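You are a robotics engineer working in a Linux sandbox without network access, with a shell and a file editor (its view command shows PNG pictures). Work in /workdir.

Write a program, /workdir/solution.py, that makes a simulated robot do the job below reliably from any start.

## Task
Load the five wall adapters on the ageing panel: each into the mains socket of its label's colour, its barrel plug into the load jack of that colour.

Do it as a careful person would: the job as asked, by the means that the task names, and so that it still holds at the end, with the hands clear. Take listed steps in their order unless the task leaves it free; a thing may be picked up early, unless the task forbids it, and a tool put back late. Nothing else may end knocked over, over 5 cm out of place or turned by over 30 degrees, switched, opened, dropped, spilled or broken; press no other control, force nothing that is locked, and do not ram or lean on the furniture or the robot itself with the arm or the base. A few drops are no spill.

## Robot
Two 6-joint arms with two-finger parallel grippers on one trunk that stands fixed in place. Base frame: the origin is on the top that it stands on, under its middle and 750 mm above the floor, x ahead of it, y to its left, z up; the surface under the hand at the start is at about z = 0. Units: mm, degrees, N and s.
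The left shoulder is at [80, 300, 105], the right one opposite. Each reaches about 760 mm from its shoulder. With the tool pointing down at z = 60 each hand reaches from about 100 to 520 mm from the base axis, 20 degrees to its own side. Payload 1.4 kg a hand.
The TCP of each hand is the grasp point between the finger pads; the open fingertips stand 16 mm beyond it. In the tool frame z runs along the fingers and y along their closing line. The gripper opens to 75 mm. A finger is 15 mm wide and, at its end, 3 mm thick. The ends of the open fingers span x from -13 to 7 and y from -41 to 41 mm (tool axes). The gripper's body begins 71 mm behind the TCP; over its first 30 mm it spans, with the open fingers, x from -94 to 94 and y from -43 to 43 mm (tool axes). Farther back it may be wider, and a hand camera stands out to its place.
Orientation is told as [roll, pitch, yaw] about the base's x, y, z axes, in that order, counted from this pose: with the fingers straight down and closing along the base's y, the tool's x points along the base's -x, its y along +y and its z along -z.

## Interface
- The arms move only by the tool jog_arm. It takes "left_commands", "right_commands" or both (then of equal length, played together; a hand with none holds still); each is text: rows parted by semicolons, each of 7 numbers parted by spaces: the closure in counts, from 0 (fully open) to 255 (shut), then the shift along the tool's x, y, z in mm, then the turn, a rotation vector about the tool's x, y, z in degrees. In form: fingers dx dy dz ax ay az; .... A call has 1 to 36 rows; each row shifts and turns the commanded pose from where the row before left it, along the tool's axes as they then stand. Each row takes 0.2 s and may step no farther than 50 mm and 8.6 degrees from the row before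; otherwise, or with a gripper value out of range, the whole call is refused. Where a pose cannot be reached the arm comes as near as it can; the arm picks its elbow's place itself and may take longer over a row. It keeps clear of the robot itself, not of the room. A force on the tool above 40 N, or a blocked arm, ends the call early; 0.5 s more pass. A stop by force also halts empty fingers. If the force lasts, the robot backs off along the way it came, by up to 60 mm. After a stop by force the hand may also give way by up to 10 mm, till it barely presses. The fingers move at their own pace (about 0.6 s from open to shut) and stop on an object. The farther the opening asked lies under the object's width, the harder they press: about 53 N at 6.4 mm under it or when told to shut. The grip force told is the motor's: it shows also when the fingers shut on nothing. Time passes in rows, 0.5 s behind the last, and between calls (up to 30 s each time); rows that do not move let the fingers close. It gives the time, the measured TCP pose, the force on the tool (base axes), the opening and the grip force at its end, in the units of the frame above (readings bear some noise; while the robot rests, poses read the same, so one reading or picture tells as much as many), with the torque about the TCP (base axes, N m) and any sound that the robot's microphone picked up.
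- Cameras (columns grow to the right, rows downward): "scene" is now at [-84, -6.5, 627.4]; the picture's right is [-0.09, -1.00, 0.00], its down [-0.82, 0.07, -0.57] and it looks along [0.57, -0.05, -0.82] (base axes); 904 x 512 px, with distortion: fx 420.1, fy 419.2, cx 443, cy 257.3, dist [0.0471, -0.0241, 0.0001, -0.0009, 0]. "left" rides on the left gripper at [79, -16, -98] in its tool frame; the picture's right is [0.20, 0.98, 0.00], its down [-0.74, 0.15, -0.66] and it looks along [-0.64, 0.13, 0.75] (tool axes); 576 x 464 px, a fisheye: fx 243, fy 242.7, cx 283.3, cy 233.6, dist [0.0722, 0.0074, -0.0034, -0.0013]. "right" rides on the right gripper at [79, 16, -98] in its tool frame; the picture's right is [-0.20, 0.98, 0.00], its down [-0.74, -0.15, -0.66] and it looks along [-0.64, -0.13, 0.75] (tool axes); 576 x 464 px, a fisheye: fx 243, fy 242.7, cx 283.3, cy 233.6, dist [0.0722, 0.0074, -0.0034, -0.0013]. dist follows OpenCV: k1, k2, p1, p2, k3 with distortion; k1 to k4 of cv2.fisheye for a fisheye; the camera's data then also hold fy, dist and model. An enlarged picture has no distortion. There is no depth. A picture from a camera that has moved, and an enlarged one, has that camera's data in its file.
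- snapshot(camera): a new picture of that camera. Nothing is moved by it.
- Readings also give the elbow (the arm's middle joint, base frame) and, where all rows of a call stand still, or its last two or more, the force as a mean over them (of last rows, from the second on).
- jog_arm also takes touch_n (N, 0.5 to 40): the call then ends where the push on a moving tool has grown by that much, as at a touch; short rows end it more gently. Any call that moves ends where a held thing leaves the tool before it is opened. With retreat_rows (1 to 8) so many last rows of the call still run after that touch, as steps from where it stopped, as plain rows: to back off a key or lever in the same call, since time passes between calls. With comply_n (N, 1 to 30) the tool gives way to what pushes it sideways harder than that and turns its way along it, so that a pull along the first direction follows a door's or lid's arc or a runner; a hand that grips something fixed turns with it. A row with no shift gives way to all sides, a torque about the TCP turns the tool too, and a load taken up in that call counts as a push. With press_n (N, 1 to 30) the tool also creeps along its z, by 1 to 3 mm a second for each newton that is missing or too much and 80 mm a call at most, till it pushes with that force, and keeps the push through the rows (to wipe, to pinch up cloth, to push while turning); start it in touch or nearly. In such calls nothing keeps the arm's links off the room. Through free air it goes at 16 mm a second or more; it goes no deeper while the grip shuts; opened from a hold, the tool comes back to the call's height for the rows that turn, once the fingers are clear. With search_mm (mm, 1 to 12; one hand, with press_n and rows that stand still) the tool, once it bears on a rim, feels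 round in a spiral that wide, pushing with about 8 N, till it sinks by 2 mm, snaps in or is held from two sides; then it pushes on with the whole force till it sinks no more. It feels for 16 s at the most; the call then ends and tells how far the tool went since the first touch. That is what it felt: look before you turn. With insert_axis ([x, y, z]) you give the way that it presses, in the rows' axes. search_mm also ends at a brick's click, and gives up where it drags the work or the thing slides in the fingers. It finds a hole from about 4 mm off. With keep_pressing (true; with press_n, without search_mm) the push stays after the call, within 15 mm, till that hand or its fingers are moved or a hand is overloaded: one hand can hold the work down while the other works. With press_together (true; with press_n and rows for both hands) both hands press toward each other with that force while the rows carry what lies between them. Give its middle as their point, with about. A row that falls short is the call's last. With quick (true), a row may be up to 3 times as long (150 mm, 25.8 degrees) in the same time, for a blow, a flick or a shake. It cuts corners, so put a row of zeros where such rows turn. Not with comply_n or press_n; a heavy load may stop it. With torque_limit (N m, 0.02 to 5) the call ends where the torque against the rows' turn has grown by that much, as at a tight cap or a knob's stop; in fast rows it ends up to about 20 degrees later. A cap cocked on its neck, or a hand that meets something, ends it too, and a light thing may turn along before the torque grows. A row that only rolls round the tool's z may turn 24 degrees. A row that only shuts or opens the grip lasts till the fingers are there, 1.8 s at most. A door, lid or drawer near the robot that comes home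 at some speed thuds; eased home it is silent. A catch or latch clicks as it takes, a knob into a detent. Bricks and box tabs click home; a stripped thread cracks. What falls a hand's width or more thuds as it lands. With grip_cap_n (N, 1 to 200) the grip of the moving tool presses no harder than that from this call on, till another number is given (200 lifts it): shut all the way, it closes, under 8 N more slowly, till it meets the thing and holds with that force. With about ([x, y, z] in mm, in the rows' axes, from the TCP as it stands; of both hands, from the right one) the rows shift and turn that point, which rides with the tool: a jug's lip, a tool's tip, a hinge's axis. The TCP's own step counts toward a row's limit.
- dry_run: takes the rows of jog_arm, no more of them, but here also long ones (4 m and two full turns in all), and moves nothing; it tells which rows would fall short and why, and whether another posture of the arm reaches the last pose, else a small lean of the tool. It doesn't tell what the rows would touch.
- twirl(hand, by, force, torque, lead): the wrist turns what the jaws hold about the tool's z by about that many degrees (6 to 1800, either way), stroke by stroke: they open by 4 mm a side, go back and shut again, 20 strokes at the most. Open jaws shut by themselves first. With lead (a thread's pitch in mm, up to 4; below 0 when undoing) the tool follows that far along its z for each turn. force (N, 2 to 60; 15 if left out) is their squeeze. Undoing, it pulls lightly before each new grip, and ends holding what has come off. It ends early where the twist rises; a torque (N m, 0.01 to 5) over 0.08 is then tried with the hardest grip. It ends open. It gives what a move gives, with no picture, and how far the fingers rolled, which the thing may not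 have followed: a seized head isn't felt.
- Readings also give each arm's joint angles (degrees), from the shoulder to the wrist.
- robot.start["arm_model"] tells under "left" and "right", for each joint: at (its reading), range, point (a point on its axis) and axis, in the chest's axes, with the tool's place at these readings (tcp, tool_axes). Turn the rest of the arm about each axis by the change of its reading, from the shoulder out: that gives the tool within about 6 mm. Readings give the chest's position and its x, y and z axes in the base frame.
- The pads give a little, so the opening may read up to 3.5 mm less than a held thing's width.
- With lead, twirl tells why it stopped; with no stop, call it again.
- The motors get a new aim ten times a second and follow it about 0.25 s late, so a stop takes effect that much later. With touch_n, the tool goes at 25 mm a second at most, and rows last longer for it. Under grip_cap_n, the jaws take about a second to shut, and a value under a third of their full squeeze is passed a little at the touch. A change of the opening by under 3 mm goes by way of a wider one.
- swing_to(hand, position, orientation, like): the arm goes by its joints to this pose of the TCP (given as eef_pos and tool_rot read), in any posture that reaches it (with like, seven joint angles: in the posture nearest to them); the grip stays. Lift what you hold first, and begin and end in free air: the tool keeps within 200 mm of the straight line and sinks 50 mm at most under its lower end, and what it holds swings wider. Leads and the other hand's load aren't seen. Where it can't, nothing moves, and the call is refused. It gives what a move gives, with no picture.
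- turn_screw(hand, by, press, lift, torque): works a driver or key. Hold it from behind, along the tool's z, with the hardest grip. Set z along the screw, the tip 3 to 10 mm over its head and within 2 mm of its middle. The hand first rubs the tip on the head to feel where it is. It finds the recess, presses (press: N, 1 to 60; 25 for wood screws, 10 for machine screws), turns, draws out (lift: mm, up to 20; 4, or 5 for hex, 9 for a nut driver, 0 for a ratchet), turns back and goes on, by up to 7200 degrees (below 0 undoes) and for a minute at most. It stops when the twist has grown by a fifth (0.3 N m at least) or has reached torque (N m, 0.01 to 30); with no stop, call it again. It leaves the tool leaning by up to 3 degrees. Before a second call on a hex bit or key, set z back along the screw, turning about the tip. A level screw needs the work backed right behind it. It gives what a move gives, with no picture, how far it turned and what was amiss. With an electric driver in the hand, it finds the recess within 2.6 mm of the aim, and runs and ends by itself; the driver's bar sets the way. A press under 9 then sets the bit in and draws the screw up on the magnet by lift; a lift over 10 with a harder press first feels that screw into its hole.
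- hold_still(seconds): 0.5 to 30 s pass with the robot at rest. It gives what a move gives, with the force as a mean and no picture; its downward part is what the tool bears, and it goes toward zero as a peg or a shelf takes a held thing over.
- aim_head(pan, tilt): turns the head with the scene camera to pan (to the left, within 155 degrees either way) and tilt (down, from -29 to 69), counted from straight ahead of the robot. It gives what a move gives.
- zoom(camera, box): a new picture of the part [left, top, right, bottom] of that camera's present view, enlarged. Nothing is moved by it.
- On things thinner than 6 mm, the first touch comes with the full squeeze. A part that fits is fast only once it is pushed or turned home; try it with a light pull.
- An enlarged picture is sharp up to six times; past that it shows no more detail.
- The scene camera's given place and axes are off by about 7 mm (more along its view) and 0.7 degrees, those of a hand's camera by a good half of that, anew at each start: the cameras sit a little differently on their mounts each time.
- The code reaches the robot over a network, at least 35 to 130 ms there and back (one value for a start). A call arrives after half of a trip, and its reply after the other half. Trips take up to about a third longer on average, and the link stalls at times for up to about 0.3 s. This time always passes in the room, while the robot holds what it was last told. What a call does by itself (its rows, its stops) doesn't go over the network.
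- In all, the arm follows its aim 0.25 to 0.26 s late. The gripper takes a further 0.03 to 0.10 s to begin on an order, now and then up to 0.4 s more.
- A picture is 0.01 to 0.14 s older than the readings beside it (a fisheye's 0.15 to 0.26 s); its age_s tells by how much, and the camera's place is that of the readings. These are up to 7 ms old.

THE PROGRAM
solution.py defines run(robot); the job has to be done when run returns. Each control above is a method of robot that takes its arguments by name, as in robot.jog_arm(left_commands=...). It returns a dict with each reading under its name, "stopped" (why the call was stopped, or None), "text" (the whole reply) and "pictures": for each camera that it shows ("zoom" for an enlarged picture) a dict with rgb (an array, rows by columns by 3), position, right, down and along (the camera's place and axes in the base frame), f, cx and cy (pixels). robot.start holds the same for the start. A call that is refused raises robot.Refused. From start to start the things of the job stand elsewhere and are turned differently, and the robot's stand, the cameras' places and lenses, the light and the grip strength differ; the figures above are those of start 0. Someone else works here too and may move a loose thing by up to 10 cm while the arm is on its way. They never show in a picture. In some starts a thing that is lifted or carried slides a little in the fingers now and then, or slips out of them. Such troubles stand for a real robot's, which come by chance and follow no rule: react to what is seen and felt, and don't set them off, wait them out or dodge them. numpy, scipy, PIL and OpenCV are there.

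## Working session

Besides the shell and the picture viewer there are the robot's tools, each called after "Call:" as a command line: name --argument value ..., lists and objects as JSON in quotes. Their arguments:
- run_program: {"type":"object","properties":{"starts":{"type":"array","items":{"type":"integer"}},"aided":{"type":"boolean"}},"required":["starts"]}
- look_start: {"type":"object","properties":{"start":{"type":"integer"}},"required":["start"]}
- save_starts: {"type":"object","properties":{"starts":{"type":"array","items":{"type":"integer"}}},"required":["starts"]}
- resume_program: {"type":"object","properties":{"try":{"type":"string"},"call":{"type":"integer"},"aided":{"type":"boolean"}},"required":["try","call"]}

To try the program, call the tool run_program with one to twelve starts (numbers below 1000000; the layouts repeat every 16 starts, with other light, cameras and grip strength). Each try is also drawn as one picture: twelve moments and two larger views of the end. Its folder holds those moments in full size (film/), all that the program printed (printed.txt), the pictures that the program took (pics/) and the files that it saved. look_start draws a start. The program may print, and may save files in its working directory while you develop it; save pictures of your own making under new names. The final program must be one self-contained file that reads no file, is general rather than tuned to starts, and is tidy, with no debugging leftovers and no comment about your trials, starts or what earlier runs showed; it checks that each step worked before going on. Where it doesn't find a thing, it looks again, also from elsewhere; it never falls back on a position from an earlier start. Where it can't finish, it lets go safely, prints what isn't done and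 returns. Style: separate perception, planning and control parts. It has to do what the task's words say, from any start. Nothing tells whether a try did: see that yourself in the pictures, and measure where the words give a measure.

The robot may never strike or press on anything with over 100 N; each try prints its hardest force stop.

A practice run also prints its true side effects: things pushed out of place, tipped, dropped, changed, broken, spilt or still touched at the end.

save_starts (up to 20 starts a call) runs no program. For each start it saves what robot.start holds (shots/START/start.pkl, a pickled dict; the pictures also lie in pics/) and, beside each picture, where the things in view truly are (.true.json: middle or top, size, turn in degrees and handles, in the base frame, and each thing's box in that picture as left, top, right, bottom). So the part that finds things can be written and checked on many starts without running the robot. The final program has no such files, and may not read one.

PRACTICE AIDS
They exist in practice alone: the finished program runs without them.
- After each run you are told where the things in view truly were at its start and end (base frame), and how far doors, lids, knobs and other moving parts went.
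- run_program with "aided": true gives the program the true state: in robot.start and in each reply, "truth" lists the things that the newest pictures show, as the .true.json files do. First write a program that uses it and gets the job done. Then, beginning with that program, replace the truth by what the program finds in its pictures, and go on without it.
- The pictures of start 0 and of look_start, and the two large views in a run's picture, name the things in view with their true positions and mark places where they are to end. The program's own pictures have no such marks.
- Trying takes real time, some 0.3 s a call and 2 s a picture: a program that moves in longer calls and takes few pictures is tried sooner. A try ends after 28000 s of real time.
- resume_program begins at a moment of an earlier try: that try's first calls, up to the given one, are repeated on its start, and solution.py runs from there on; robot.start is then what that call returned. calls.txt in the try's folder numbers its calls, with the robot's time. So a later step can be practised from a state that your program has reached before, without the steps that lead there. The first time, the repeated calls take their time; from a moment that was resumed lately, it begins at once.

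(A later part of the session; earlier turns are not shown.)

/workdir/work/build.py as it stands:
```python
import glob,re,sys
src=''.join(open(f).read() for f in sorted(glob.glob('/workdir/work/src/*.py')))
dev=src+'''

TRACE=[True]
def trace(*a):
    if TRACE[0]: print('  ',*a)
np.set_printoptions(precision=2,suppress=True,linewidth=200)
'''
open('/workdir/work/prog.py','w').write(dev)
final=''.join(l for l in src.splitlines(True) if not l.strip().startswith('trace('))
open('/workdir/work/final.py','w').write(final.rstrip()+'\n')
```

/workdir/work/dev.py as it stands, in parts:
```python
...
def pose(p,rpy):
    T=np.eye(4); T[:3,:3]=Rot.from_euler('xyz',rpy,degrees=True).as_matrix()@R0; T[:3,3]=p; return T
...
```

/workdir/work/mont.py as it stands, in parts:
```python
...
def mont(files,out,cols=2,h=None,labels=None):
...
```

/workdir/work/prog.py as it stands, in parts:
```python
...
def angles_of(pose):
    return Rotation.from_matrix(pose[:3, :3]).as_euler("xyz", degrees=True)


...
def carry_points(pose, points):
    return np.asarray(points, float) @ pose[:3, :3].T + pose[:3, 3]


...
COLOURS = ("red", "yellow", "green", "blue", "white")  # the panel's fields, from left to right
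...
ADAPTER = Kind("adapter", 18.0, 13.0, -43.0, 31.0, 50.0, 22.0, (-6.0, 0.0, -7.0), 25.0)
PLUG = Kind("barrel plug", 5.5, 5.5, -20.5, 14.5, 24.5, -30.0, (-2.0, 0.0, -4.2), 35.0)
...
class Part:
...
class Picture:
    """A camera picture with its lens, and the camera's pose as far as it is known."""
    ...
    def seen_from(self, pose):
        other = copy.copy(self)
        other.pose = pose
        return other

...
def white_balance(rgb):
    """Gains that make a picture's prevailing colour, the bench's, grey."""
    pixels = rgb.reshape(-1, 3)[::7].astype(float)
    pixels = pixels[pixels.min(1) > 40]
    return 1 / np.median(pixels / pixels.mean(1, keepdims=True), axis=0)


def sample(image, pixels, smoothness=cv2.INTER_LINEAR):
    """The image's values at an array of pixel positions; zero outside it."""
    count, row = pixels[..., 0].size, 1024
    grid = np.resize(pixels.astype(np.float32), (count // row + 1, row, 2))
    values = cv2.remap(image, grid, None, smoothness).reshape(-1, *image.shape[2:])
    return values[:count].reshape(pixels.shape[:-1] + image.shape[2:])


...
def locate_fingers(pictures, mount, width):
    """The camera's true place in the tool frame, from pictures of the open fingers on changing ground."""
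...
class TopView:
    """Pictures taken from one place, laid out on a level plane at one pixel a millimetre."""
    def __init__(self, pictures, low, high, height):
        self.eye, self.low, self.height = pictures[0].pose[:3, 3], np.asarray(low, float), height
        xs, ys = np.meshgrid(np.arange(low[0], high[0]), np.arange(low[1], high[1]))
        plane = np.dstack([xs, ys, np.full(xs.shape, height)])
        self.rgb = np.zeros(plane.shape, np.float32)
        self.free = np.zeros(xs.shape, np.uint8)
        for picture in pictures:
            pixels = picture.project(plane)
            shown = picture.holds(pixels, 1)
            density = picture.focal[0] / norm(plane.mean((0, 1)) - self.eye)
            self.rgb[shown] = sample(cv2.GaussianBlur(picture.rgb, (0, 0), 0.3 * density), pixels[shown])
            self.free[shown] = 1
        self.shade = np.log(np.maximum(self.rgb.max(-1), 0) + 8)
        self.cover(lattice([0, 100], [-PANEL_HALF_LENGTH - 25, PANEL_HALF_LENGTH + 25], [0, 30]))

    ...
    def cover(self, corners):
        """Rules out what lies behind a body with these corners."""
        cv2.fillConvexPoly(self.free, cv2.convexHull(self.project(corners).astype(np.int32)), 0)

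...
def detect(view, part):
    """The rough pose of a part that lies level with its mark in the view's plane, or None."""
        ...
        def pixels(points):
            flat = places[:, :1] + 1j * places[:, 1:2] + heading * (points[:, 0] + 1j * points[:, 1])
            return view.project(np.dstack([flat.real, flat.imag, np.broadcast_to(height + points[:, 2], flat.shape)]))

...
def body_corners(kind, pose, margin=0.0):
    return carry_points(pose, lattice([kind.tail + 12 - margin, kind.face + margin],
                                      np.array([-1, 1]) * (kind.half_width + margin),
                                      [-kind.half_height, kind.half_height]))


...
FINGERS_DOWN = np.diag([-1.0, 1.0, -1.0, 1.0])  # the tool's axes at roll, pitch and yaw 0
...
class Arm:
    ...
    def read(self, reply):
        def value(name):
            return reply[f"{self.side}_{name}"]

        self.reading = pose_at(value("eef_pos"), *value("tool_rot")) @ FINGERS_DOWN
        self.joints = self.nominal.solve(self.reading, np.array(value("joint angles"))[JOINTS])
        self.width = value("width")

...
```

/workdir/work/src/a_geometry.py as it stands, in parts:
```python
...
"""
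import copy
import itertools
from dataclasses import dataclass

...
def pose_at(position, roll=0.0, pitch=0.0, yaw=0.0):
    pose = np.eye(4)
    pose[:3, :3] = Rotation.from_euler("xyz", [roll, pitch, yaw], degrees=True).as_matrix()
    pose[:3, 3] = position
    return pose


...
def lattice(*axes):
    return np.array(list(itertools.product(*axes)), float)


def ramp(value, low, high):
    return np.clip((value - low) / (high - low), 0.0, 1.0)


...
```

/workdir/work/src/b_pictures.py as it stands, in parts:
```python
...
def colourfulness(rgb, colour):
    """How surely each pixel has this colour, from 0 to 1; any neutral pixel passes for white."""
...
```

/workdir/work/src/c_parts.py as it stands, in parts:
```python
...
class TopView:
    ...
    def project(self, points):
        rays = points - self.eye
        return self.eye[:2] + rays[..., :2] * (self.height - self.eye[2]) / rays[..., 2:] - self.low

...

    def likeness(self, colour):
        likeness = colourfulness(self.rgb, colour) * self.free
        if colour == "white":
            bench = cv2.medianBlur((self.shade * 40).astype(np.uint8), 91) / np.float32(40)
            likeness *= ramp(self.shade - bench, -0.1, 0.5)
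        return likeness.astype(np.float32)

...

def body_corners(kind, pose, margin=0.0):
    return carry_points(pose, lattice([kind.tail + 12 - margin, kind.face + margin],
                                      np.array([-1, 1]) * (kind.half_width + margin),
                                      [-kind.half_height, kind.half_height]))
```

View /workdir/work/a.png

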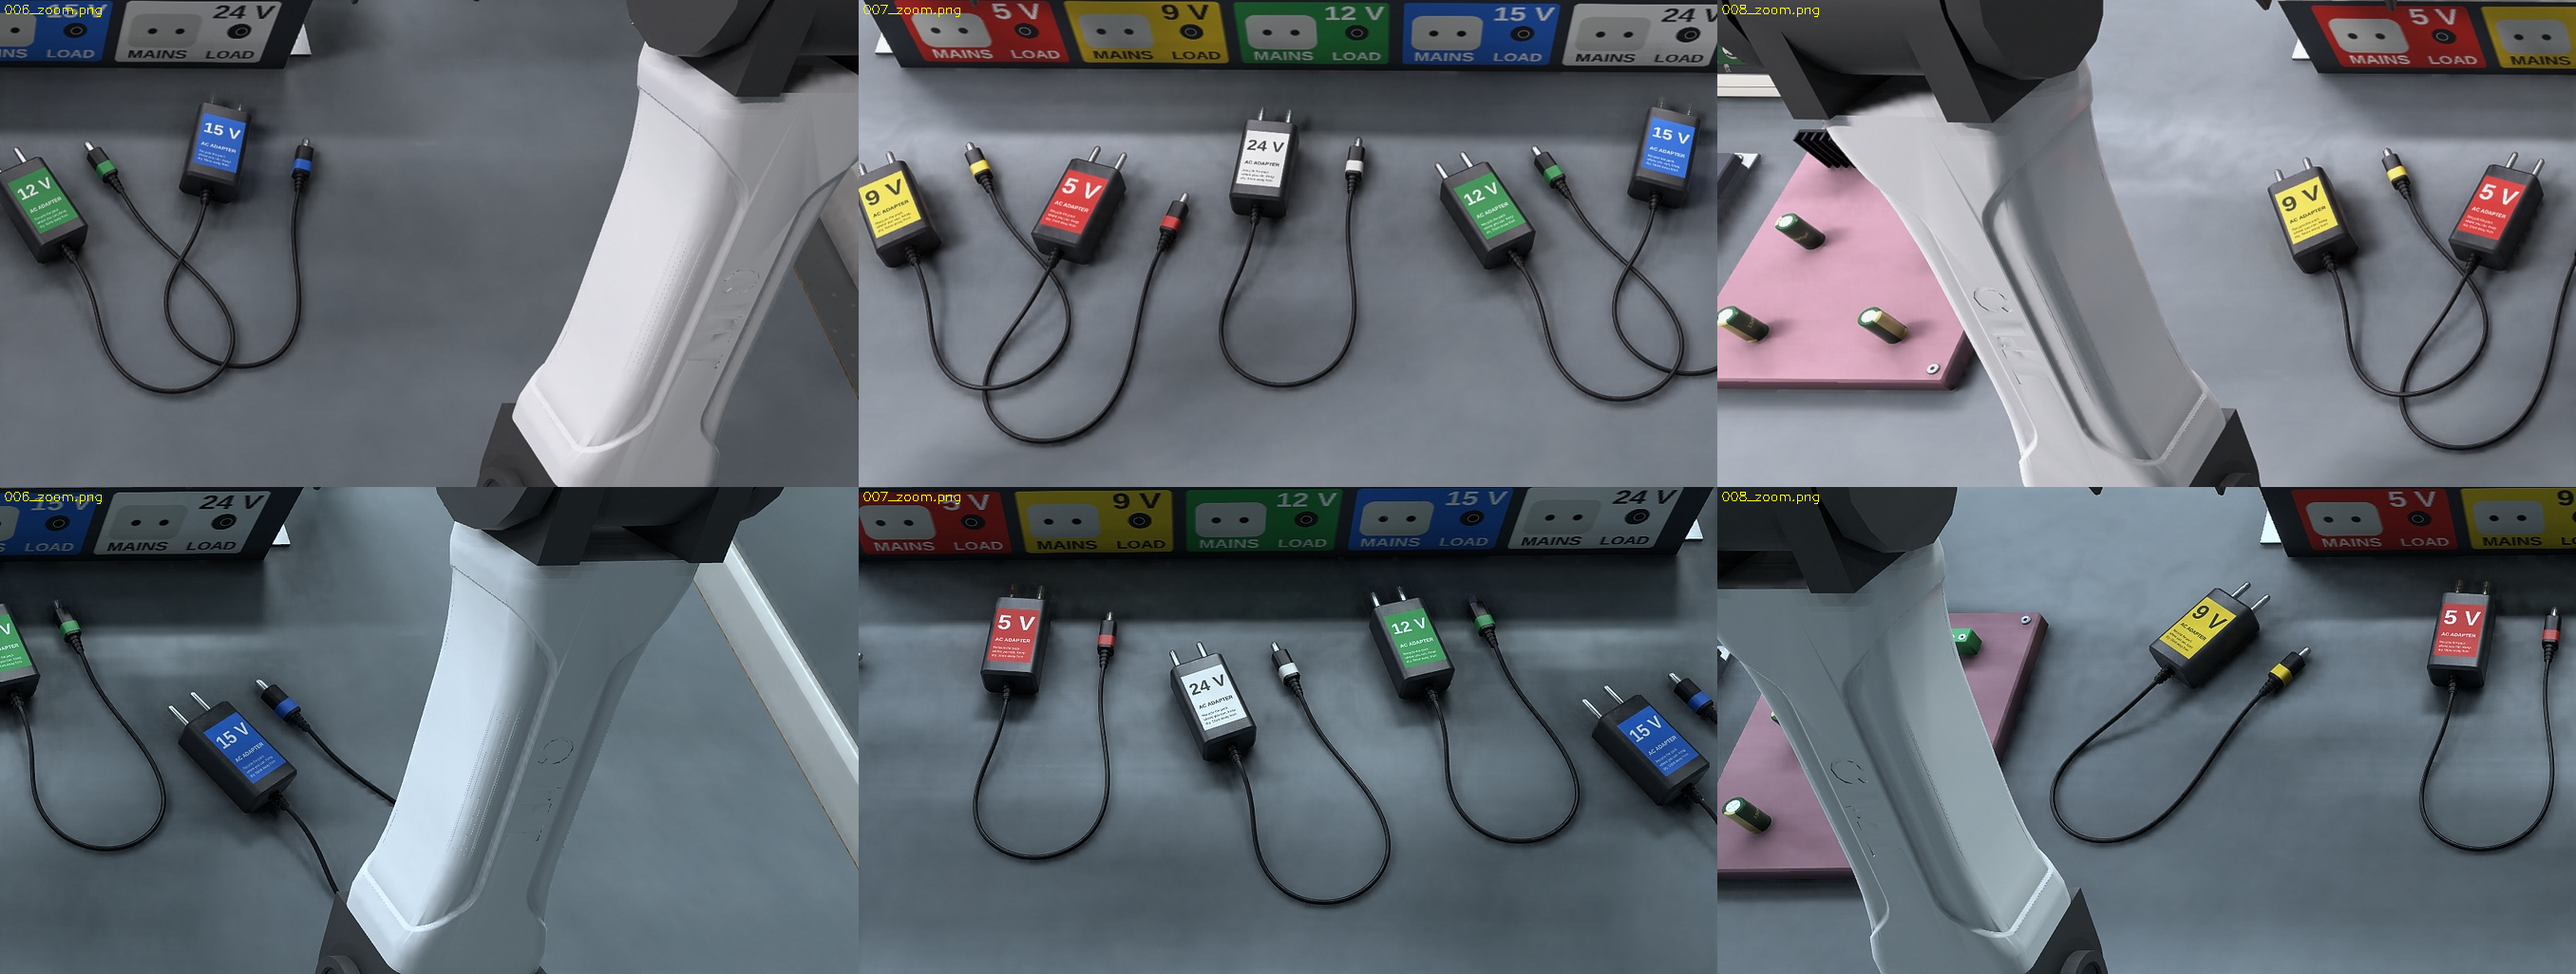

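```bash
cd /workdir/work; cat > lib.py <<'E'
import pickle,json,glob,cv2,numpy as np
from PIL import Image
def load(run):
    return pickle.load(open(f'/workdir/runs/{run}/log.pkl','rb'))
def data(run,n,log=None):
    log=log or load(run); (c,p),=[(c,p) for c,p in log[n][2]['pictures'].items()][:1]
    d=dict(p); d['rgb']=np.array(Image.open(f'/workdir/runs/{run}/pics/{n:03d}_{c}.png').convert('RGB')); return d
def data0(run,c,log=None):
    log=log or load(run); d=dict(log[0][2]['pictures'][c]); d['rgb']=np.array(Image.open(f'/workdir/runs/{run}/pics/000_{c}.png').convert('RGB')); return d
def tname(part): return part.colour+('-label wall adapter' if part.kind.name=='adapter' else '-ring barrel plug')
def bgr(rgb,g=1): return np.ascontiguousarray(np.clip(rgb[...,::-1]*g,0,255).astype(np.uint8))
E
python3 - <<'E'
import re
s=open('/workdir/work/src/c_parts.py').read()
s=s.replace('''            self.rgb[shown] = sample(cv2.GaussianBlur(picture.rgb, (0, 0), 0.3 * density), pixels[shown])
            self.free[shown] = 1
''','''            colours = sample(cv2.GaussianBlur(picture.rgb, (0, 0), 0.3 * density), pixels)
            overlap = shown & (self.free > 0)
            exposure = self.rgb[overlap].mean() / colours[overlap].mean() if overlap.any() else 1
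            self.rgb[shown], self.free[shown] = exposure * colours[shown], 1
''')
open('/workdir/work/src/c_parts.py','w').write(s)
E
python3 build.py
cat > t_det.py <<'E'
from prog import *; from lib import *; import mont,time
ims=[]
for r in('008_start0','008_start5','008_start11','008_start15'):
    log=load(r); cam,bal=pickle.load(open(f'../runs/{r}/cam.pkl','rb'))
    ps=[Picture(data(r,n,log),bal) for n in(6,7,8)]; B=ps[0].pose@inv(cam); ps=[p.seen_from(cam) for p in ps]
    tr={t['name']:t for n in(3,6,7,8) for t in log[n][2]['truth']}
    found={};t=time.time()
    for k,o in((ADAPTER,3.5),(PLUG,2)):
        v=TopView(ps,(-330,-480),(20,480),2*k.half_height)
        for p,q in found.items():
            if q is not None: v.cover(body_corners(p.kind,q))
        for c in COLOURS:
            p=Part(c,k); q=found[p]=detect(v,p)
            if q is not None:
                T=tr[tname(p)];print('        err',carry_points(B@q,[o,0,0])-T['centre'],round(angles_of(B@q)[2]-T['yaw']-90))
    print(time.time()-t)
    ims.append(bgr(v.rgb*(0.5+.5*v.free[...,None])))
mont.mont(ims,'a.png',4)
E
python3 t_det.py
```

```text
   detect red adapter [-94.5 129.   10. ] 0.84
        err [  3.45   6.18 -11.27] -2
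   detect yellow adapter [-133.   283.5   14. ] 0.96
        err [  3.95   5.68 -10.35] 3
   detect green adapter [-148.5  -97.5   -4. ] 0.99
        err [  3.89   6.51 -12.68] 3
   detect blue adapter [-127.5 -249.5   24. ] 0.97
        err [  4.52   5.31 -13.58] 2
   detect white adapter [-81.5  -2.5  18. ] 0.69
        err [  2.14   6.24 -12.06] 3
   detect red barrel plug [ -71.5   73.5 -184. ] 0.91
        err [ -0.64   5.37 -12.1 ] 164
   detect yellow barrel plug [-112.5  226.5 -176. ] 0.92
        err [ -1.58   2.83 -11.19] -187
   detect green barrel plug [-144.5 -157.   158. ] 0.93
        err [ -0.09   7.04 -13.53] 165
   detect blue barrel plug [ -95.  -296.5   16. ] 0.91
        err [  5.04   7.67 -14.35] -6
   detect white barrel plug [-53.5 -55.5  20. ] 0.96
        err [  4.02   6.05 -12.87] 5
0.9146866798400879
   detect red adapter [-85.5 165.5 -10. ] 0.74
        err [ 7.26  7.   -1.14] -4
   detect yellow adapter [-80.5 339.  -36. ] 1.0
        err [ 6.31  8.09 -0.51] 1
   detect green adapter [-91.5 -97.5  20. ] 0.67
        err [ 9.65  4.75 -2.1 ] 7
   detect blue adapter [-166.5 -236.    30. ] 1.0
        err [15.27  4.79 -3.34] -1
   detect white adapter [-133.5   35.5   26. ] 0.75
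        err [ 9.7   5.5  -2.07] 7
   detect red barrel plug [-77.5 103.5 168. ] 1.0
        err [ 4.76  4.09 -1.82] 174
   detect yellow barrel plug [-109.  280.  158.] 0.95
        err [-1.04  4.48 -1.54] 195
   detect green barrel plug [ -65. -146. -160.] 0.83
        err [ 7.74  8.69 -2.55] -173
   detect blue barrel plug [-129. -278.   34.] 0.88
        err [13.05  6.68 -3.61] 3
   detect white barrel plug [-287.5 -292.5   82. ] 0.28
0.824521541595459
   detect red adapter [-128.5  147.   -16. ] 1.0
        err [-9.64 -7.61  7.61] 0
   detect yellow adapter [-130.5  263.5   36. ] 0.89
        err [-8.16 -8.07  7.4 ] 5
   detect green adapter [-131.5 -116.5   26. ] 0.77
        err [-14.06  -9.57   8.12] -1
   detect blue adapter [ -83.5 -235.   -14. ] 0.95
        err [-12.84  -7.85   8.18] 3
   detect white adapter [-96.   29.5  -4. ] 0.68
        err [-12.    -7.66   7.72] 2
   detect red barrel plug [-135.5   86.   158. ] 0.97
        err [-16.39  -7.8    7.27] 174
   detect yellow barrel plug [ -91.5  218.5 -162. ] 0.93
        err [-12.33 -12.04   6.86] -193
   detect green barrel plug [ -94.5 -159.  -146. ] 0.93
        err [-18.28  -8.01   7.59] -173
   detect blue barrel plug [ -90.  -294.5  148. ] 0.89
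        err [-17.94  -6.36   7.83] 165
   detect white barrel plug [-89.  -29.5 162. ] 0.83
        err [-15.91  -6.82   7.32] 168
0.756230354309082
   detect red adapter [-117.5  158.    14. ] 0.72
        err [-19.36  -1.32  10.04] 0
   detect yellow adapter [-123.5  276.5    6. ] 0.91
        err [-20.06  -1.24  10.69] 3
   detect green adapter [-146.5  -84.    10. ] 0.73
        err [-25.78  -2.24   9.1 ] 4
   detect blue adapter [ -84.5 -289.    16. ] 1.0
        err [-24.97  -3.5    7.48] -4
   detect white adapter [-101.   54.   -8.] 0.6
        err [-24.87  -0.81   9.35] -1
   detect red barrel plug [-94. 102. 178.] 0.88
        err [-24.91  -4.23   9.08] 164
   detect yellow barrel plug [-109.  216.  176.] 0.94
        err [-24.73  -5.02   9.8 ] 173
   detect green barrel plug [-128.  -136.5 -168. ] 0.94
        err [-29.31   1.14   8.21] -174
   detect blue barrel plug [ -57.5 -333.    32. ] 0.9
        err [-29.16   3.37   6.51] 12
   detect white barrel plug [-286.5 -296.5  108. ] 0.21
0.6808063983917236
```

View /workdir/work/a.png

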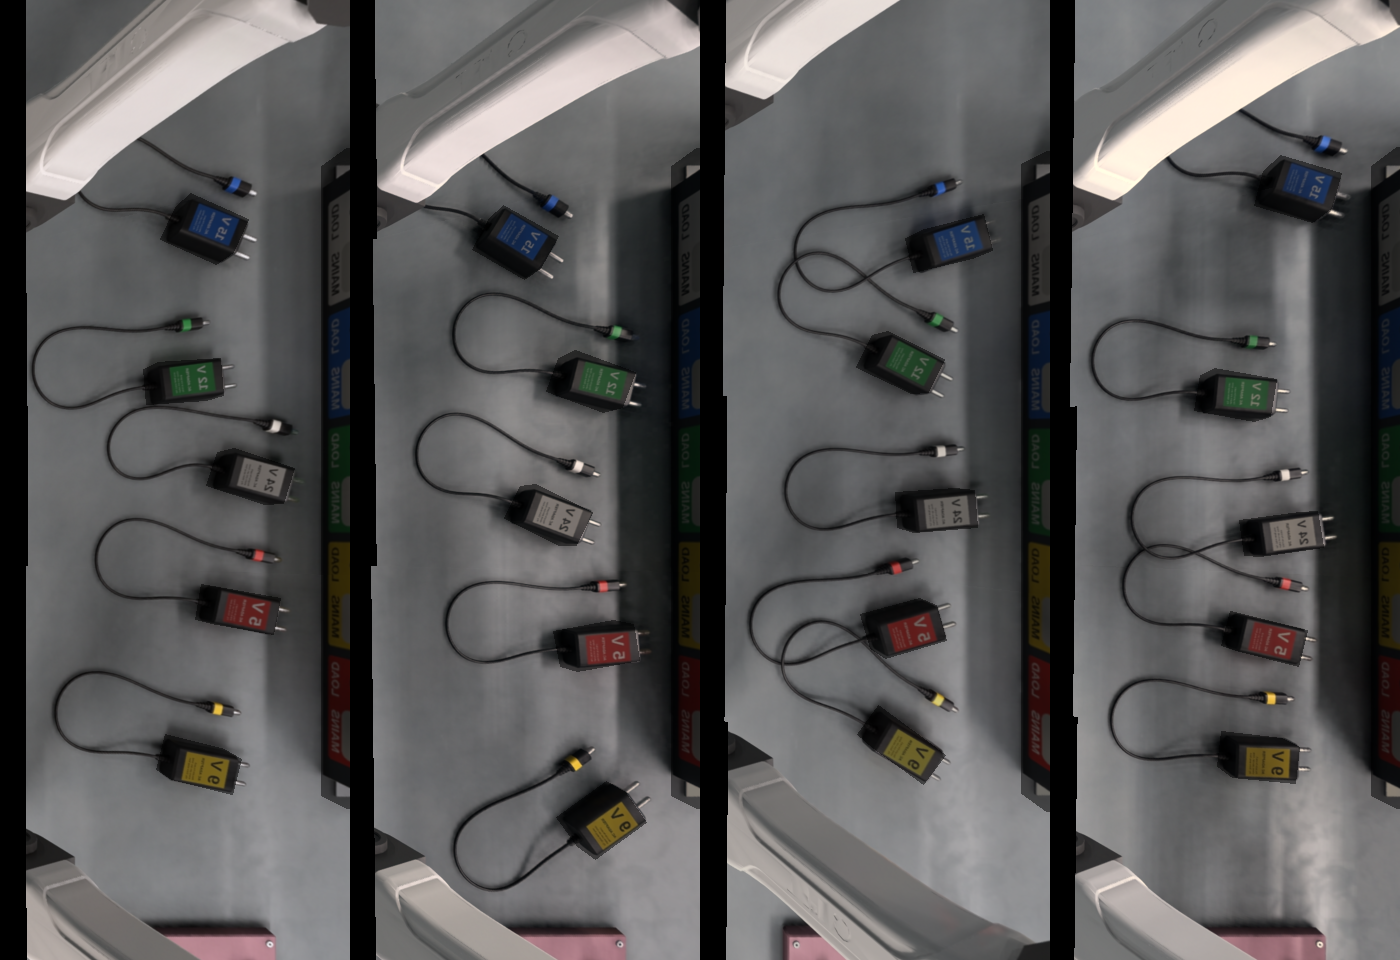

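```bash
cd /workdir/work; python3 - <<'E'
s=open('src/c_parts.py').read()
a=s.index('    def likeness(self'); b=s.index('def body_corners')
s=s[:a]+'''    def relief(self, sort, size):
        """By how much things narrower than size stand out from what lies round them."""
        return cv2.morphologyEx(self.shade, sort, cv2.getStructuringElement(cv2.MORPH_ELLIPSE, (size, size)))

    def likeness(self, colour, size):
        likeness = colourfulness(self.rgb, colour) * self.free
        if colour == "white":
            bench = cv2.medianBlur((self.shade * 40).astype(np.uint8), 91) / np.float32(40)
            likeness *= ramp(self.shade - bench, -0.1, 0.45)
            likeness *= ramp(self.relief(cv2.MORPH_TOPHAT, size + 12), 0.2, 0.7)
        return likeness.astype(np.float32)

    def spots(self, likeness, size, count):
        """The middles of the most telling patches of about this size."""
        soft = cv2.GaussianBlur(likeness, (0, 0), size / 3)
        peaks = (soft >= cv2.dilate(soft, np.ones((size, size), np.uint8))) & (soft > 0.15)
        rows, columns = np.nonzero(peaks)
        order = np.argsort(-soft[rows, columns])[:count]
        return np.column_stack([columns, rows])[order] + self.low


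def lead_beyond(thread, start, height):
    """How surely a lead runs on, away from the part's middle, from this x; it may bend to either side."""
    steps = np.array([2.0, 7, 12, 17])
    courses = [np.column_stack([start + np.sign(start) * steps, slope * (steps + 3), np.full(4, height)])
               for slope in np.linspace(-0.45, 0.45, 7)]
    return ramp(thread(np.vstack(courses)), 0.1, 0.6).reshape(-1, len(courses), len(steps)).mean(-1).max(-1)


def adapter_score(mark, shade, thread):
    """A label with large type at its front, on a dark body that has a lead behind."""
    label = np.vstack([lattice([-18, -9, 0, 9, 18], [-12, 12], [13]), lattice([-8, 1, 18.5], [-5, 5], [13])])
    body = lattice([-25, 25], [-11, -4, 4, 11], [13])
    beside = lattice([-16, -5, 5, 16], [-16.5, 16.5], [13])
    large_type = lattice([6, 9, 12, 15], np.linspace(-10, 10, 9), [13])
    small_type = large_type * [-1, 1, 1] - 3 * X
    shape = mark(label).mean(-1) - mark(np.vstack([body, beside])).mean(-1)
    contrast = ramp(shade(label).mean(-1) - shade(body).mean(-1), -0.2, 0.6)
    type_ahead = sum(layer(large_type).std(-1) - layer(small_type).std(-1) for layer in (mark, shade))
    heading = ramp(type_ahead, -0.15, 0.15) + lead_beyond(thread, ADAPTER.tail, -3)
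    return shape * contrast * (0.7 + 0.15 * heading)


def plug_score(mark, shade, thread):
    """A ring with a thick dark body ahead of it, and a slim tail and a lead behind."""
    ring = lattice([-2.5, 0, 2.5], [-3, 0, 3], [5.5])
    body = lattice([7, 10, 13], [-3.5, 0, 3.5], [5])
    tail = lattice([-18, -14, -10], [0], [1])
    beside = np.vstack([lattice([6, 12], [-9, 9], [1]), lattice([-19, -15], [-7, 7], [0])])
    dark = shade(np.vstack([body, tail])).mean(-1, keepdims=True)
    shape = mark(ring).mean(-1) - mark(np.vstack([body, tail, lattice([0], [-11, 11], [1])])).mean(-1)
    contrast = ramp(shade(ring) - dark, 0, 1.2).mean(-1) + ramp(shade(beside) - dark, 0, 0.9).mean(-1)
    heading = ramp(lead_beyond(thread, PLUG.tail - 2, -2) - lead_beyond(thread, PLUG.tip + 2, -2), -1, 1)
    return shape * (0.2 + 0.25 * contrast + 0.3 * heading)


def detect(view, part):
    """The rough pose of a part that lies level with its mark in the view's plane, or None."""
    score, size = (adapter_score, 25) if part.kind is ADAPTER else (plug_score, 7)
    layers = view.likeness(part.colour, size), view.shade, view.relief(cv2.MORPH_BLACKHAT, 9)
    spots = view.spots(layers[0], size, 20 if part.colour == "white" else 4)
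    if not len(spots):
        return None
    height = view.height - part.kind.half_height
    places = np.column_stack([spots, np.zeros(len(spots))])

    def probe(layer, points):
        flat = (places[:, :1] + 1j * places[:, 1:2]
                + np.exp(1j * np.radians(places[:, 2:])) * (points[:, 0] + 1j * points[:, 1]))
        heights = np.broadcast_to(height + points[:, 2], flat.shape)
        return sample(layer, view.project(np.dstack([flat.real, flat.imag, heights])))

    for shifts, turns in (((-1.5, 0, 1.5), np.arange(-180, 180, 10)), (np.arange(-3, 3.1), np.arange(-8, 9, 2))):
        places = (places[:, None] + lattice(shifts, shifts, turns)).reshape(-1, 3)
        scores = score(*(functools.partial(probe, layer) for layer in layers))
        places = places[np.argsort(-scores)[:6]]
    x, y, yaw = places[0]
    trace("detect", str(part), places[0], round(float(scores.max()), 2))
    return pose_at([x, y, height], yaw=yaw) if scores.max() > 0.42 else None


'''+s[b:]
open('src/c_parts.py','w').write(s)
s=open('src/a_geometry.py').read()
s=s.replace('import copy\n','import copy\nimport functools\n')
open('src/a_geometry.py','w').write(s)
E
python3 build.py; python3 t_det.py | paste - - | cut -c1-130
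```

```text
   detect red adapter [-94.5 129.   14. ] 0.91	        err [  3.4    6.42 -11.27] 2
   detect yellow adapter [-135.   283.5   12. ] 1.0	        err [  1.98   5.55 -10.35] 1
   detect green adapter [-148.5  -98.    -6. ] 0.98	        err [  3.89   5.89 -12.68] 1
   detect blue adapter [-134.5 -247.5  114. ] 0.6	        err [ -7.12   9.01 -13.56] 92
   detect white adapter [-81.5  -2.5  18. ] 0.66	        err [  2.14   6.24 -12.06] 3
   detect red barrel plug [-70.5  73.5  14. ] 0.83	        err [  4.29   5.74 -12.09] 2
   detect yellow barrel plug [-111.5  228.    10. ] 0.89	        err [  3.37   4.85 -11.18] -1
   detect green barrel plug [-143.5 -157.5   -4. ] 0.91	        err [  4.77   5.68 -13.54] 3
   detect blue barrel plug [ -97.5 -294.    34. ] 0.82	        err [  2.26  10.72 -14.34] 12
   detect white barrel plug [-53.5 -55.5  20. ] 0.93	        err [  4.02   6.05 -12.87] 5
0.8599650859832764	   detect red adapter [-86. 165.  -4.] 0.8
        err [ 6.8   6.86 -1.15] 2	   detect yellow adapter [-80.5 339.  -36. ] 1.0
        err [ 6.31  8.09 -0.51] 1	   detect green adapter [-91.5 -96.   14. ] 0.69
        err [ 9.74  5.9  -2.09] 1	   detect blue adapter [-168.5 -237.5   34. ] 0.99
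        err [13.16  3.47 -3.36] 3	   detect white adapter [-135.    35.5   20. ] 0.82
        err [ 8.35  5.14 -2.09] 1	   detect red barrel plug [-77. 105.  -6.] 0.88
        err [ 9.19  5.03 -1.77] 0	   detect yellow barrel plug [-106.   283.5  -42. ] 0.92
        err [ 5.28  5.98 -1.47] -5	   detect green barrel plug [ -65.5 -145.5   34. ] 0.81
        err [10.74 11.03 -2.51] 21	   detect blue barrel plug [-128.  -279.5   34. ] 0.89
        err [14.07  5.2  -3.61] 3	   detect white barrel plug [-102.5  -14.5   18. ] 0.85
        err [10.22  5.02 -2.44] -1	0.8161251544952393
   detect red adapter [-128.5  147.   -16. ] 0.99	        err [-9.64 -7.61  7.61] 0
   detect yellow adapter [-132.  263.   32.] 0.98	        err [-9.53 -8.76  7.4 ] 1
   detect green adapter [-131.5 -116.5   28. ] 0.79	        err [-14.12  -9.46   8.12] 1
   detect blue adapter [ -83.5 -235.5  -16. ] 0.96	        err [-12.87  -8.47   8.18] 1
   detect white adapter [-96.5  30.   -6. ] 0.74	        err [-12.51  -7.27   7.72] 0
   detect red barrel plug [-134.   87.  -18.] 0.9	        err [-11.13  -8.21   7.25] -2
   detect yellow barrel plug [-91.  218.5  34. ] 0.84	        err [ -8.25 -10.34   6.84] 3
   detect green barrel plug [ -94.5 -159.5   30. ] 0.8	        err [-14.87  -6.42   7.58] 3
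   detect blue barrel plug [ -89.5 -293.5  -12. ] 0.91	        err [-13.79  -6.87   7.82] 5
   detect white barrel plug [-89.  -29.5  -2. ] 0.86	        err [-12.02  -7.54   7.31] 4
0.8757915496826172	   detect red adapter [-118.5  157.5   16. ] 0.78
        err [-20.39  -1.69  10.05] 2	   detect yellow adapter [-124.   276.5    2. ] 0.98
        err [-20.55  -1.48  10.7 ] -1	   detect green adapter [-146.5  -84.     8. ] 0.73
        err [-25.76  -2.36   9.1 ] 2	   detect blue adapter [ -84.5 -288.5   22. ] 0.98
        err [-25.08  -2.66   7.48] 2	   detect white adapter [-101.    53.5   -8. ] 0.66
        err [-24.87  -1.31   9.35] -1	   detect red barrel plug [-94. 104.   6.] 0.83
        err [-20.9   -2.14   9.06] -8	   detect yellow barrel plug [-109.  217.    0.] 0.88
        err [-20.73  -4.2    9.77] -3	   detect green barrel plug [-127.  -140.5  170. ] 0.82
        err [-28.35  -2.11   8.18] 164	   detect blue barrel plug [ -56.5 -335.5   34. ] 0.89
        err [-28.22   0.92   6.49] 14	   detect white barrel plug [-95.  -6.  -4.] 0.83
        err [-23.02  -2.47   8.51] 3	1.0920171737670898
```

```bash
cd /workdir/work; cat > t_fing.py <<'E'
from prog import *; from lib import *; import mont,time
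ims=[]
for r in('008_start0','008_start5','008_start11','008_start15'):
  log=load(r)
  for side in('left','right'):
    d0=data0(r,side,log); bal=white_balance(d0['rgb']); st=log[0][2]
    rd=pose_at(st[side+'_eef_pos'],*st[side+'_tool_rot'])@FINGERS_DOWN; mount=inv(rd)@Picture(d0,bal).pose
    ps=[Picture(data(r,n,log),bal) for n,l in enumerate(log) if l[0]=='snapshot' and l[1]['camera']==side]
    if len(ps)<3: continue
    w=st[side+'_width']; print(r,side,len(ps),w)
    import prog
    keep={}
    old=prog.fit_outline
    def f(*a): keep['a']=a; keep['f']=old(*a); return keep['f']
    prog.fit_outline=f; locate_fingers(ps,mount,w); prog.fit_outline=old
    b=keep['a'][0][0]; im=cv2.resize(bgr(np.sqrt(b.rgb/255)*255),None,fx=3,fy=3,interpolation=cv2.INTER_CUBIC)
    for p in b.project(carry_points(keep['f'].pose,keep['a'][1][:,0])): cv2.circle(im,tuple(((p+.5)*3).astype(int)),1,(0,0,255),-1)
    ims.append(im[600:1250,380:1400])
mont.mont(ims[:4],'a.png',2)
E
python3 t_fing.py
```

```text
Traceback (most recent call last):
  File "/workdir/work/t_fing.py", line 8, in <module>
    ps=[Picture(data(r,n,log),bal) for n,l in enumerate(log) if l[0]=='snapshot' and l[1]['camera']==side]
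                ~~~~^^^^^^^^^
  File "/workdir/work/lib.py", line 7, in data
    d=dict(p); d['rgb']=np.array(Image.open(f'/workdir/runs/{run}/pics/{n:03d}_{c}.png').convert('RGB')); return d
                                 ~~~~~~~~~~^^^^^^^^^^^^^^^^^^^^^^^^^^^^^^^^^^^^^^^^^^^^^
FileNotFoundError: [Errno 2] No such file or directory: '/workdir/runs/008_start0/pics/013_left.png'
```

View /workdir/work/a.png

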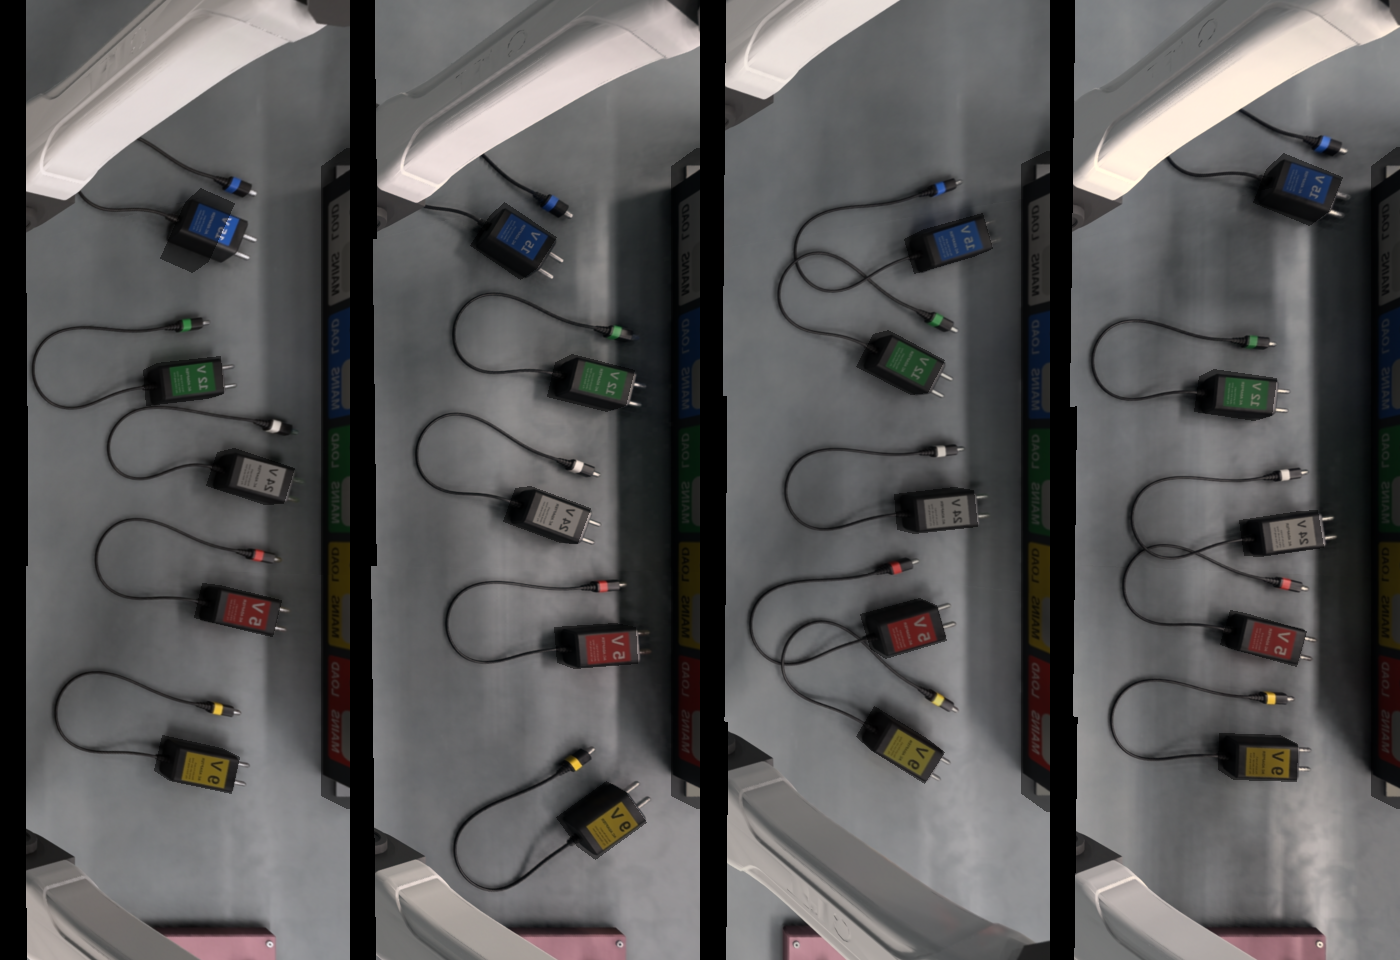

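```bash
cd /workdir/work; sed -n 9,20p ../runs/008_start0/calls.txt | cut -c1-150; python3 - <<'E'
from lib import *
log=load('008_start0')
for n,l in enumerate(log[:20]): print(n,l[0],list(l[2]['pictures']),l[2].get('text','')[:100].replace('\n',' | '))
print(log[9][2]['pictures'])
E
ls ../runs/008_start0/pics | grep png | tr '\n' ' '
```

```text
9 3.8 s snapshot
10 6.3 s jog_arm
11 6.5 s snapshot
12 8.7 s jog_arm
13 8.8 s snapshot
14 11.5 s jog_arm
15 11.6 s snapshot
16 13.6 s jog_arm
0 start ['scene', 'right', 'left'] time: 0.0 | left_eef_pos: [396.1, 295.5, 127.2] | left_tool_rot: [-0.3, 0.6, 0.0] | left_ft_force: [-0.6, 
1 aim_head [] time: 1.2 | left_eef_pos: [396.1, 295.2, 127.2] | left_tool_rot: [-0.4, 0.6, -0.1] | left_ft_force: [0.1, 
2 hold_still [] time: 2.3 | left_eef_pos: [396.1, 295.2, 127.2] | left_tool_rot: [-0.4, 0.6, -0.1] | left_ft_force: [-0.2,
3 snapshot ['scene'] taken
4 zoom ['zoom'] 5.15 times; it has an f, cx and cy of its own
5 zoom ['zoom'] 5.22 times; it has an f, cx and cy of its own
6 zoom ['zoom'] 2.87 times; it has an f, cx and cy of its own
7 zoom ['zoom'] 2.90 times; it has an f, cx and cy of its own
8 zoom ['zoom'] 2.85 times; it has an f, cx and cy of its own
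9 snapshot ['left'] taken
10 jog_arm [] time: 6.3 | left_eef_pos: [353.7, 150.8, 118.9] | left_tool_rot: [1.4, -32.7, -0.5] | left_ft_force: [3.2,
11 snapshot ['left'] taken
12 jog_arm [] time: 8.7 | left_eef_pos: [287.6, 179.9, 131.3] | left_tool_rot: [0.5, -12.6, -24.4] | left_ft_force: [0.0
13 snapshot ['left'] taken
14 jog_arm [] time: 11.5 | left_eef_pos: [301.1, 13.3, 126.7] | left_tool_rot: [0.1, -39.8, 14.7] | left_ft_force: [-0.6
15 snapshot ['left'] taken
16 jog_arm [] time: 13.6 | left_eef_pos: [378.1, -38.4, 132.3] | left_tool_rot: [0.4, -16.2, 1.1] | left_ft_force: [-4.6
{'left': {'position': array([317.9, 279.9, 225.5]), 'right': array([-0.2019,  0.9794, -0.0029]), 'down': array([0.7457, 0.1556, 0.6479]), 'along': array([ 0.635 ,  0.1286, -0.7617]), 'f': 243.0, 'cx': 283.3, 'cy': 233.6, 'fy': 242.7, 'dist': array([ 0.0722,  0.0074, -0.0034, -0.0013]), 'model': 'fisheye', 'age_s': 0.246}}
000_left.png 000_right.png 000_scene.png 003_scene.png 004_zoom.png 005_zoom.png 006_zoom.png 007_zoom.png 008_zoom.png 009_left.png 011_left.png 014_left.png 016_left.png 
```

```bash
cd /workdir/work; python3 - <<'E'
s=open('lib.py').read()
s=s.replace('''def data(run,n,log=None):
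    log=log or load(run); (c,p),=[(c,p) for c,p in log[n][2]['pictures'].items()][:1]
    d=dict(p); d['rgb']=np.array(Image.open(f'/workdir/runs/{run}/pics/{n:03d}_{c}.png').convert('RGB')); return d
''','''def pfile(run,n,log=None):
    log=log or load(run)
    fs=sorted(glob.glob(f'/workdir/runs/{run}/pics/*.png'),key=lambda f:int(f.split('/')[-1].split('_')[0]))
    ns=[i for i,l in enumerate(log) if i and l[2]['pictures']]
    return fs[len(fs)-len(ns)+ns.index(n)]
def data(run,n,log=None):
    log=log or load(run); (c,p),=[(c,p) for c,p in log[n][2]['pictures'].items()][:1]
    d=dict(p); d['rgb']=np.array(Image.open(pfile(run,n,log)).convert('RGB')); return d
''')
open('lib.py','w').write(s)
s=open('src/c_parts.py').read()
s=s.replace('''    for shifts, turns in (((-1.5, 0, 1.5), np.arange(-180, 180, 10)), (np.arange(-3, 3.1), np.arange(-8, 9, 2))):
        places = (places[:, None] + lattice(shifts, shifts, turns)).reshape(-1, 3)
        scores = score(*(functools.partial(probe, layer) for layer in layers))
        places = places[np.argsort(-scores)[:6]]
''','''    for shifts, turns in ((np.linspace(-0.24, 0.24, 5) * size, np.arange(-180, 180, 12)),
                          ((-1.5, 0, 1.5), (-6, 0, 6)), ((-0.7, 0, 0.7), (-4, -2, 0, 2, 4))):
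        places = (places[:, None] + lattice(shifts, shifts, turns)).reshape(-1, 3)
        scores = score(*(functools.partial(probe, layer) for layer in layers))
        places = places[np.argsort(-scores)[:40]]
''')
open('src/c_parts.py','w').write(s)
E
python3 build.py; python3 t_det.py | grep -v '^[0-9]' | paste - - | cut -c1-130;python3 t_det.py | grep '^[0-9]'; python3 t_fing.py
```

```text
   detect red adapter [-94.3 128.8  14. ] 0.91	        err [  3.6    6.22 -11.27] 2
   detect yellow adapter [-134.7  283.3   12. ] 1.0	        err [  2.28   5.35 -10.35] 1
   detect green adapter [-149.  -98.   -6.] 0.99	        err [  3.39   5.88 -12.68] 1
   detect blue adapter [-127.5 -249.5   22. ] 0.9	        err [  4.57   5.2  -13.58] 0
   detect white adapter [-82.2  -2.5  18. ] 0.67	        err [  1.44   6.24 -12.06] 3
   detect red barrel plug [-71.16  73.5   14.  ] 0.84	        err [  3.63   5.74 -12.09] 2
   detect yellow barrel plug [-111.82  227.86   10.  ] 0.9	        err [  3.05   4.71 -11.18] -1
   detect green barrel plug [-143.66 -157.36   -4.  ] 0.91	        err [  4.61   5.82 -13.54] 3
   detect blue barrel plug [ -94.46 -298.18   28.  ] 0.82	        err [  5.43   6.38 -14.36] 6
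   detect white barrel plug [-53.48 -55.5   20.  ] 0.93	        err [  4.04   6.05 -12.87] 5
   detect red adapter [-86. 165.  -4.] 0.8	        err [ 6.8   6.86 -1.15] 2
   detect yellow adapter [-78.2 337.3 -36. ] 1.0	        err [ 8.63  6.42 -0.49] 1
   detect green adapter [-91.5 -96.5  14. ] 0.69	        err [ 9.75  5.4  -2.09] 1
   detect blue adapter [-166.5 -236.7   34. ] 0.99	        err [15.15  4.3  -3.34] 3
   detect white adapter [-134.8   35.5   20. ] 0.82	        err [ 8.55  5.15 -2.09] 1
   detect red barrel plug [-77.14 105.02  -6.  ] 0.88	        err [ 9.05  5.04 -1.78] 0
   detect yellow barrel plug [-105.86  283.36  -42.  ] 0.92	        err [ 5.43  5.84 -1.47] -5
   detect green barrel plug [ -65.7  -145.48   34.  ] 0.81	        err [10.54 11.05 -2.51] 21
   detect blue barrel plug [-128.52 -278.18   42.  ] 0.89	        err [13.36  6.73 -3.61] 11
   detect white barrel plug [-102.18  -14.52   18.  ] 0.85	        err [10.54  5.   -2.44] -1
   detect red adapter [-129.   147.2  -16. ] 0.98	        err [-10.14  -7.4    7.62] 0
   detect yellow adapter [-132.  263.   32.] 0.98	        err [-9.53 -8.76  7.4 ] 1
   detect green adapter [-131.5 -116.5   28. ] 0.79	        err [-14.12  -9.46   8.12] 1
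   detect blue adapter [ -85.  -234.7  -16. ] 0.97	        err [-14.37  -7.66   8.18] 1
   detect white adapter [-96.5  30.   -6. ] 0.74	        err [-12.51  -7.27   7.72] 0
   detect red barrel plug [-134.18   86.82  -18.  ] 0.91	        err [-11.31  -8.39   7.26] -2
   detect yellow barrel plug [-91.3  218.86  34.  ] 0.85	        err [-8.55 -9.98  6.84] 3
   detect green barrel plug [ -94.52 -159.18   30.  ] 0.8	        err [-14.89  -6.1    7.58] 3
   detect blue barrel plug [ -89.86 -293.52  -12.  ] 0.91	        err [-14.15  -6.89   7.82] 5
   detect white barrel plug [-88.96 -29.8   -2.  ] 0.86	        err [-11.98  -7.84   7.31] 4
   detect red adapter [-118.2  157.7   16. ] 0.79	        err [-20.09  -1.49  10.05] 2
   detect yellow adapter [-123.8  276.7    2. ] 0.97	        err [-20.35  -1.28  10.7 ] -1
   detect green adapter [-146.7  -84.     4. ] 0.74	        err [-25.94  -2.61   9.1 ] -2
   detect blue adapter [ -83.  -288.5   22. ] 0.98	        err [-23.58  -2.67   7.47] 2
   detect white adapter [-101.   54.   -8.] 0.66	        err [-24.87  -0.81   9.35] -1
   detect red barrel plug [-94.   103.82   6.  ] 0.83	        err [-20.9   -2.32   9.06] -8
   detect yellow barrel plug [-109.18  217.16    0.  ] 0.88	        err [-20.91  -4.04   9.77] -3
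   detect green barrel plug [-127.   -140.68  170.  ] 0.82	        err [-28.35  -2.29   8.18] 164
   detect blue barrel plug [ -56.64 -335.38   34.  ] 0.89	        err [-28.36   1.04   6.49] 14
   detect white barrel plug [-95.04  -5.82  -4.  ] 0.84	        err [-23.06  -2.29   8.51] 3
1.2632942199707031
1.3139278888702393
1.2590019702911377
1.133577585220337
008_start0 left 4 75.0
   fingers 0.53 [ 1.69 -2.19  3.98 -0.08 -0.23 -0.08]
008_start5 left 4 75.0
   fingers 0.45 [ 6.45  0.46  0.94 -0.1   0.   -0.28]
008_start11 left 6 74.9
   fingers 0.45 [-3.57 -2.36 -1.81 -0.03  0.03 -0.04]
008_start11 right 4 74.9
   fingers 0.47 [ 0.93  2.37  0.44  0.16 -0.07 -0.02]
008_start15 left 4 75.0
   fingers 0.35 [ 1.11 -0.41 -3.83 -0.07  0.03  0.17]
```

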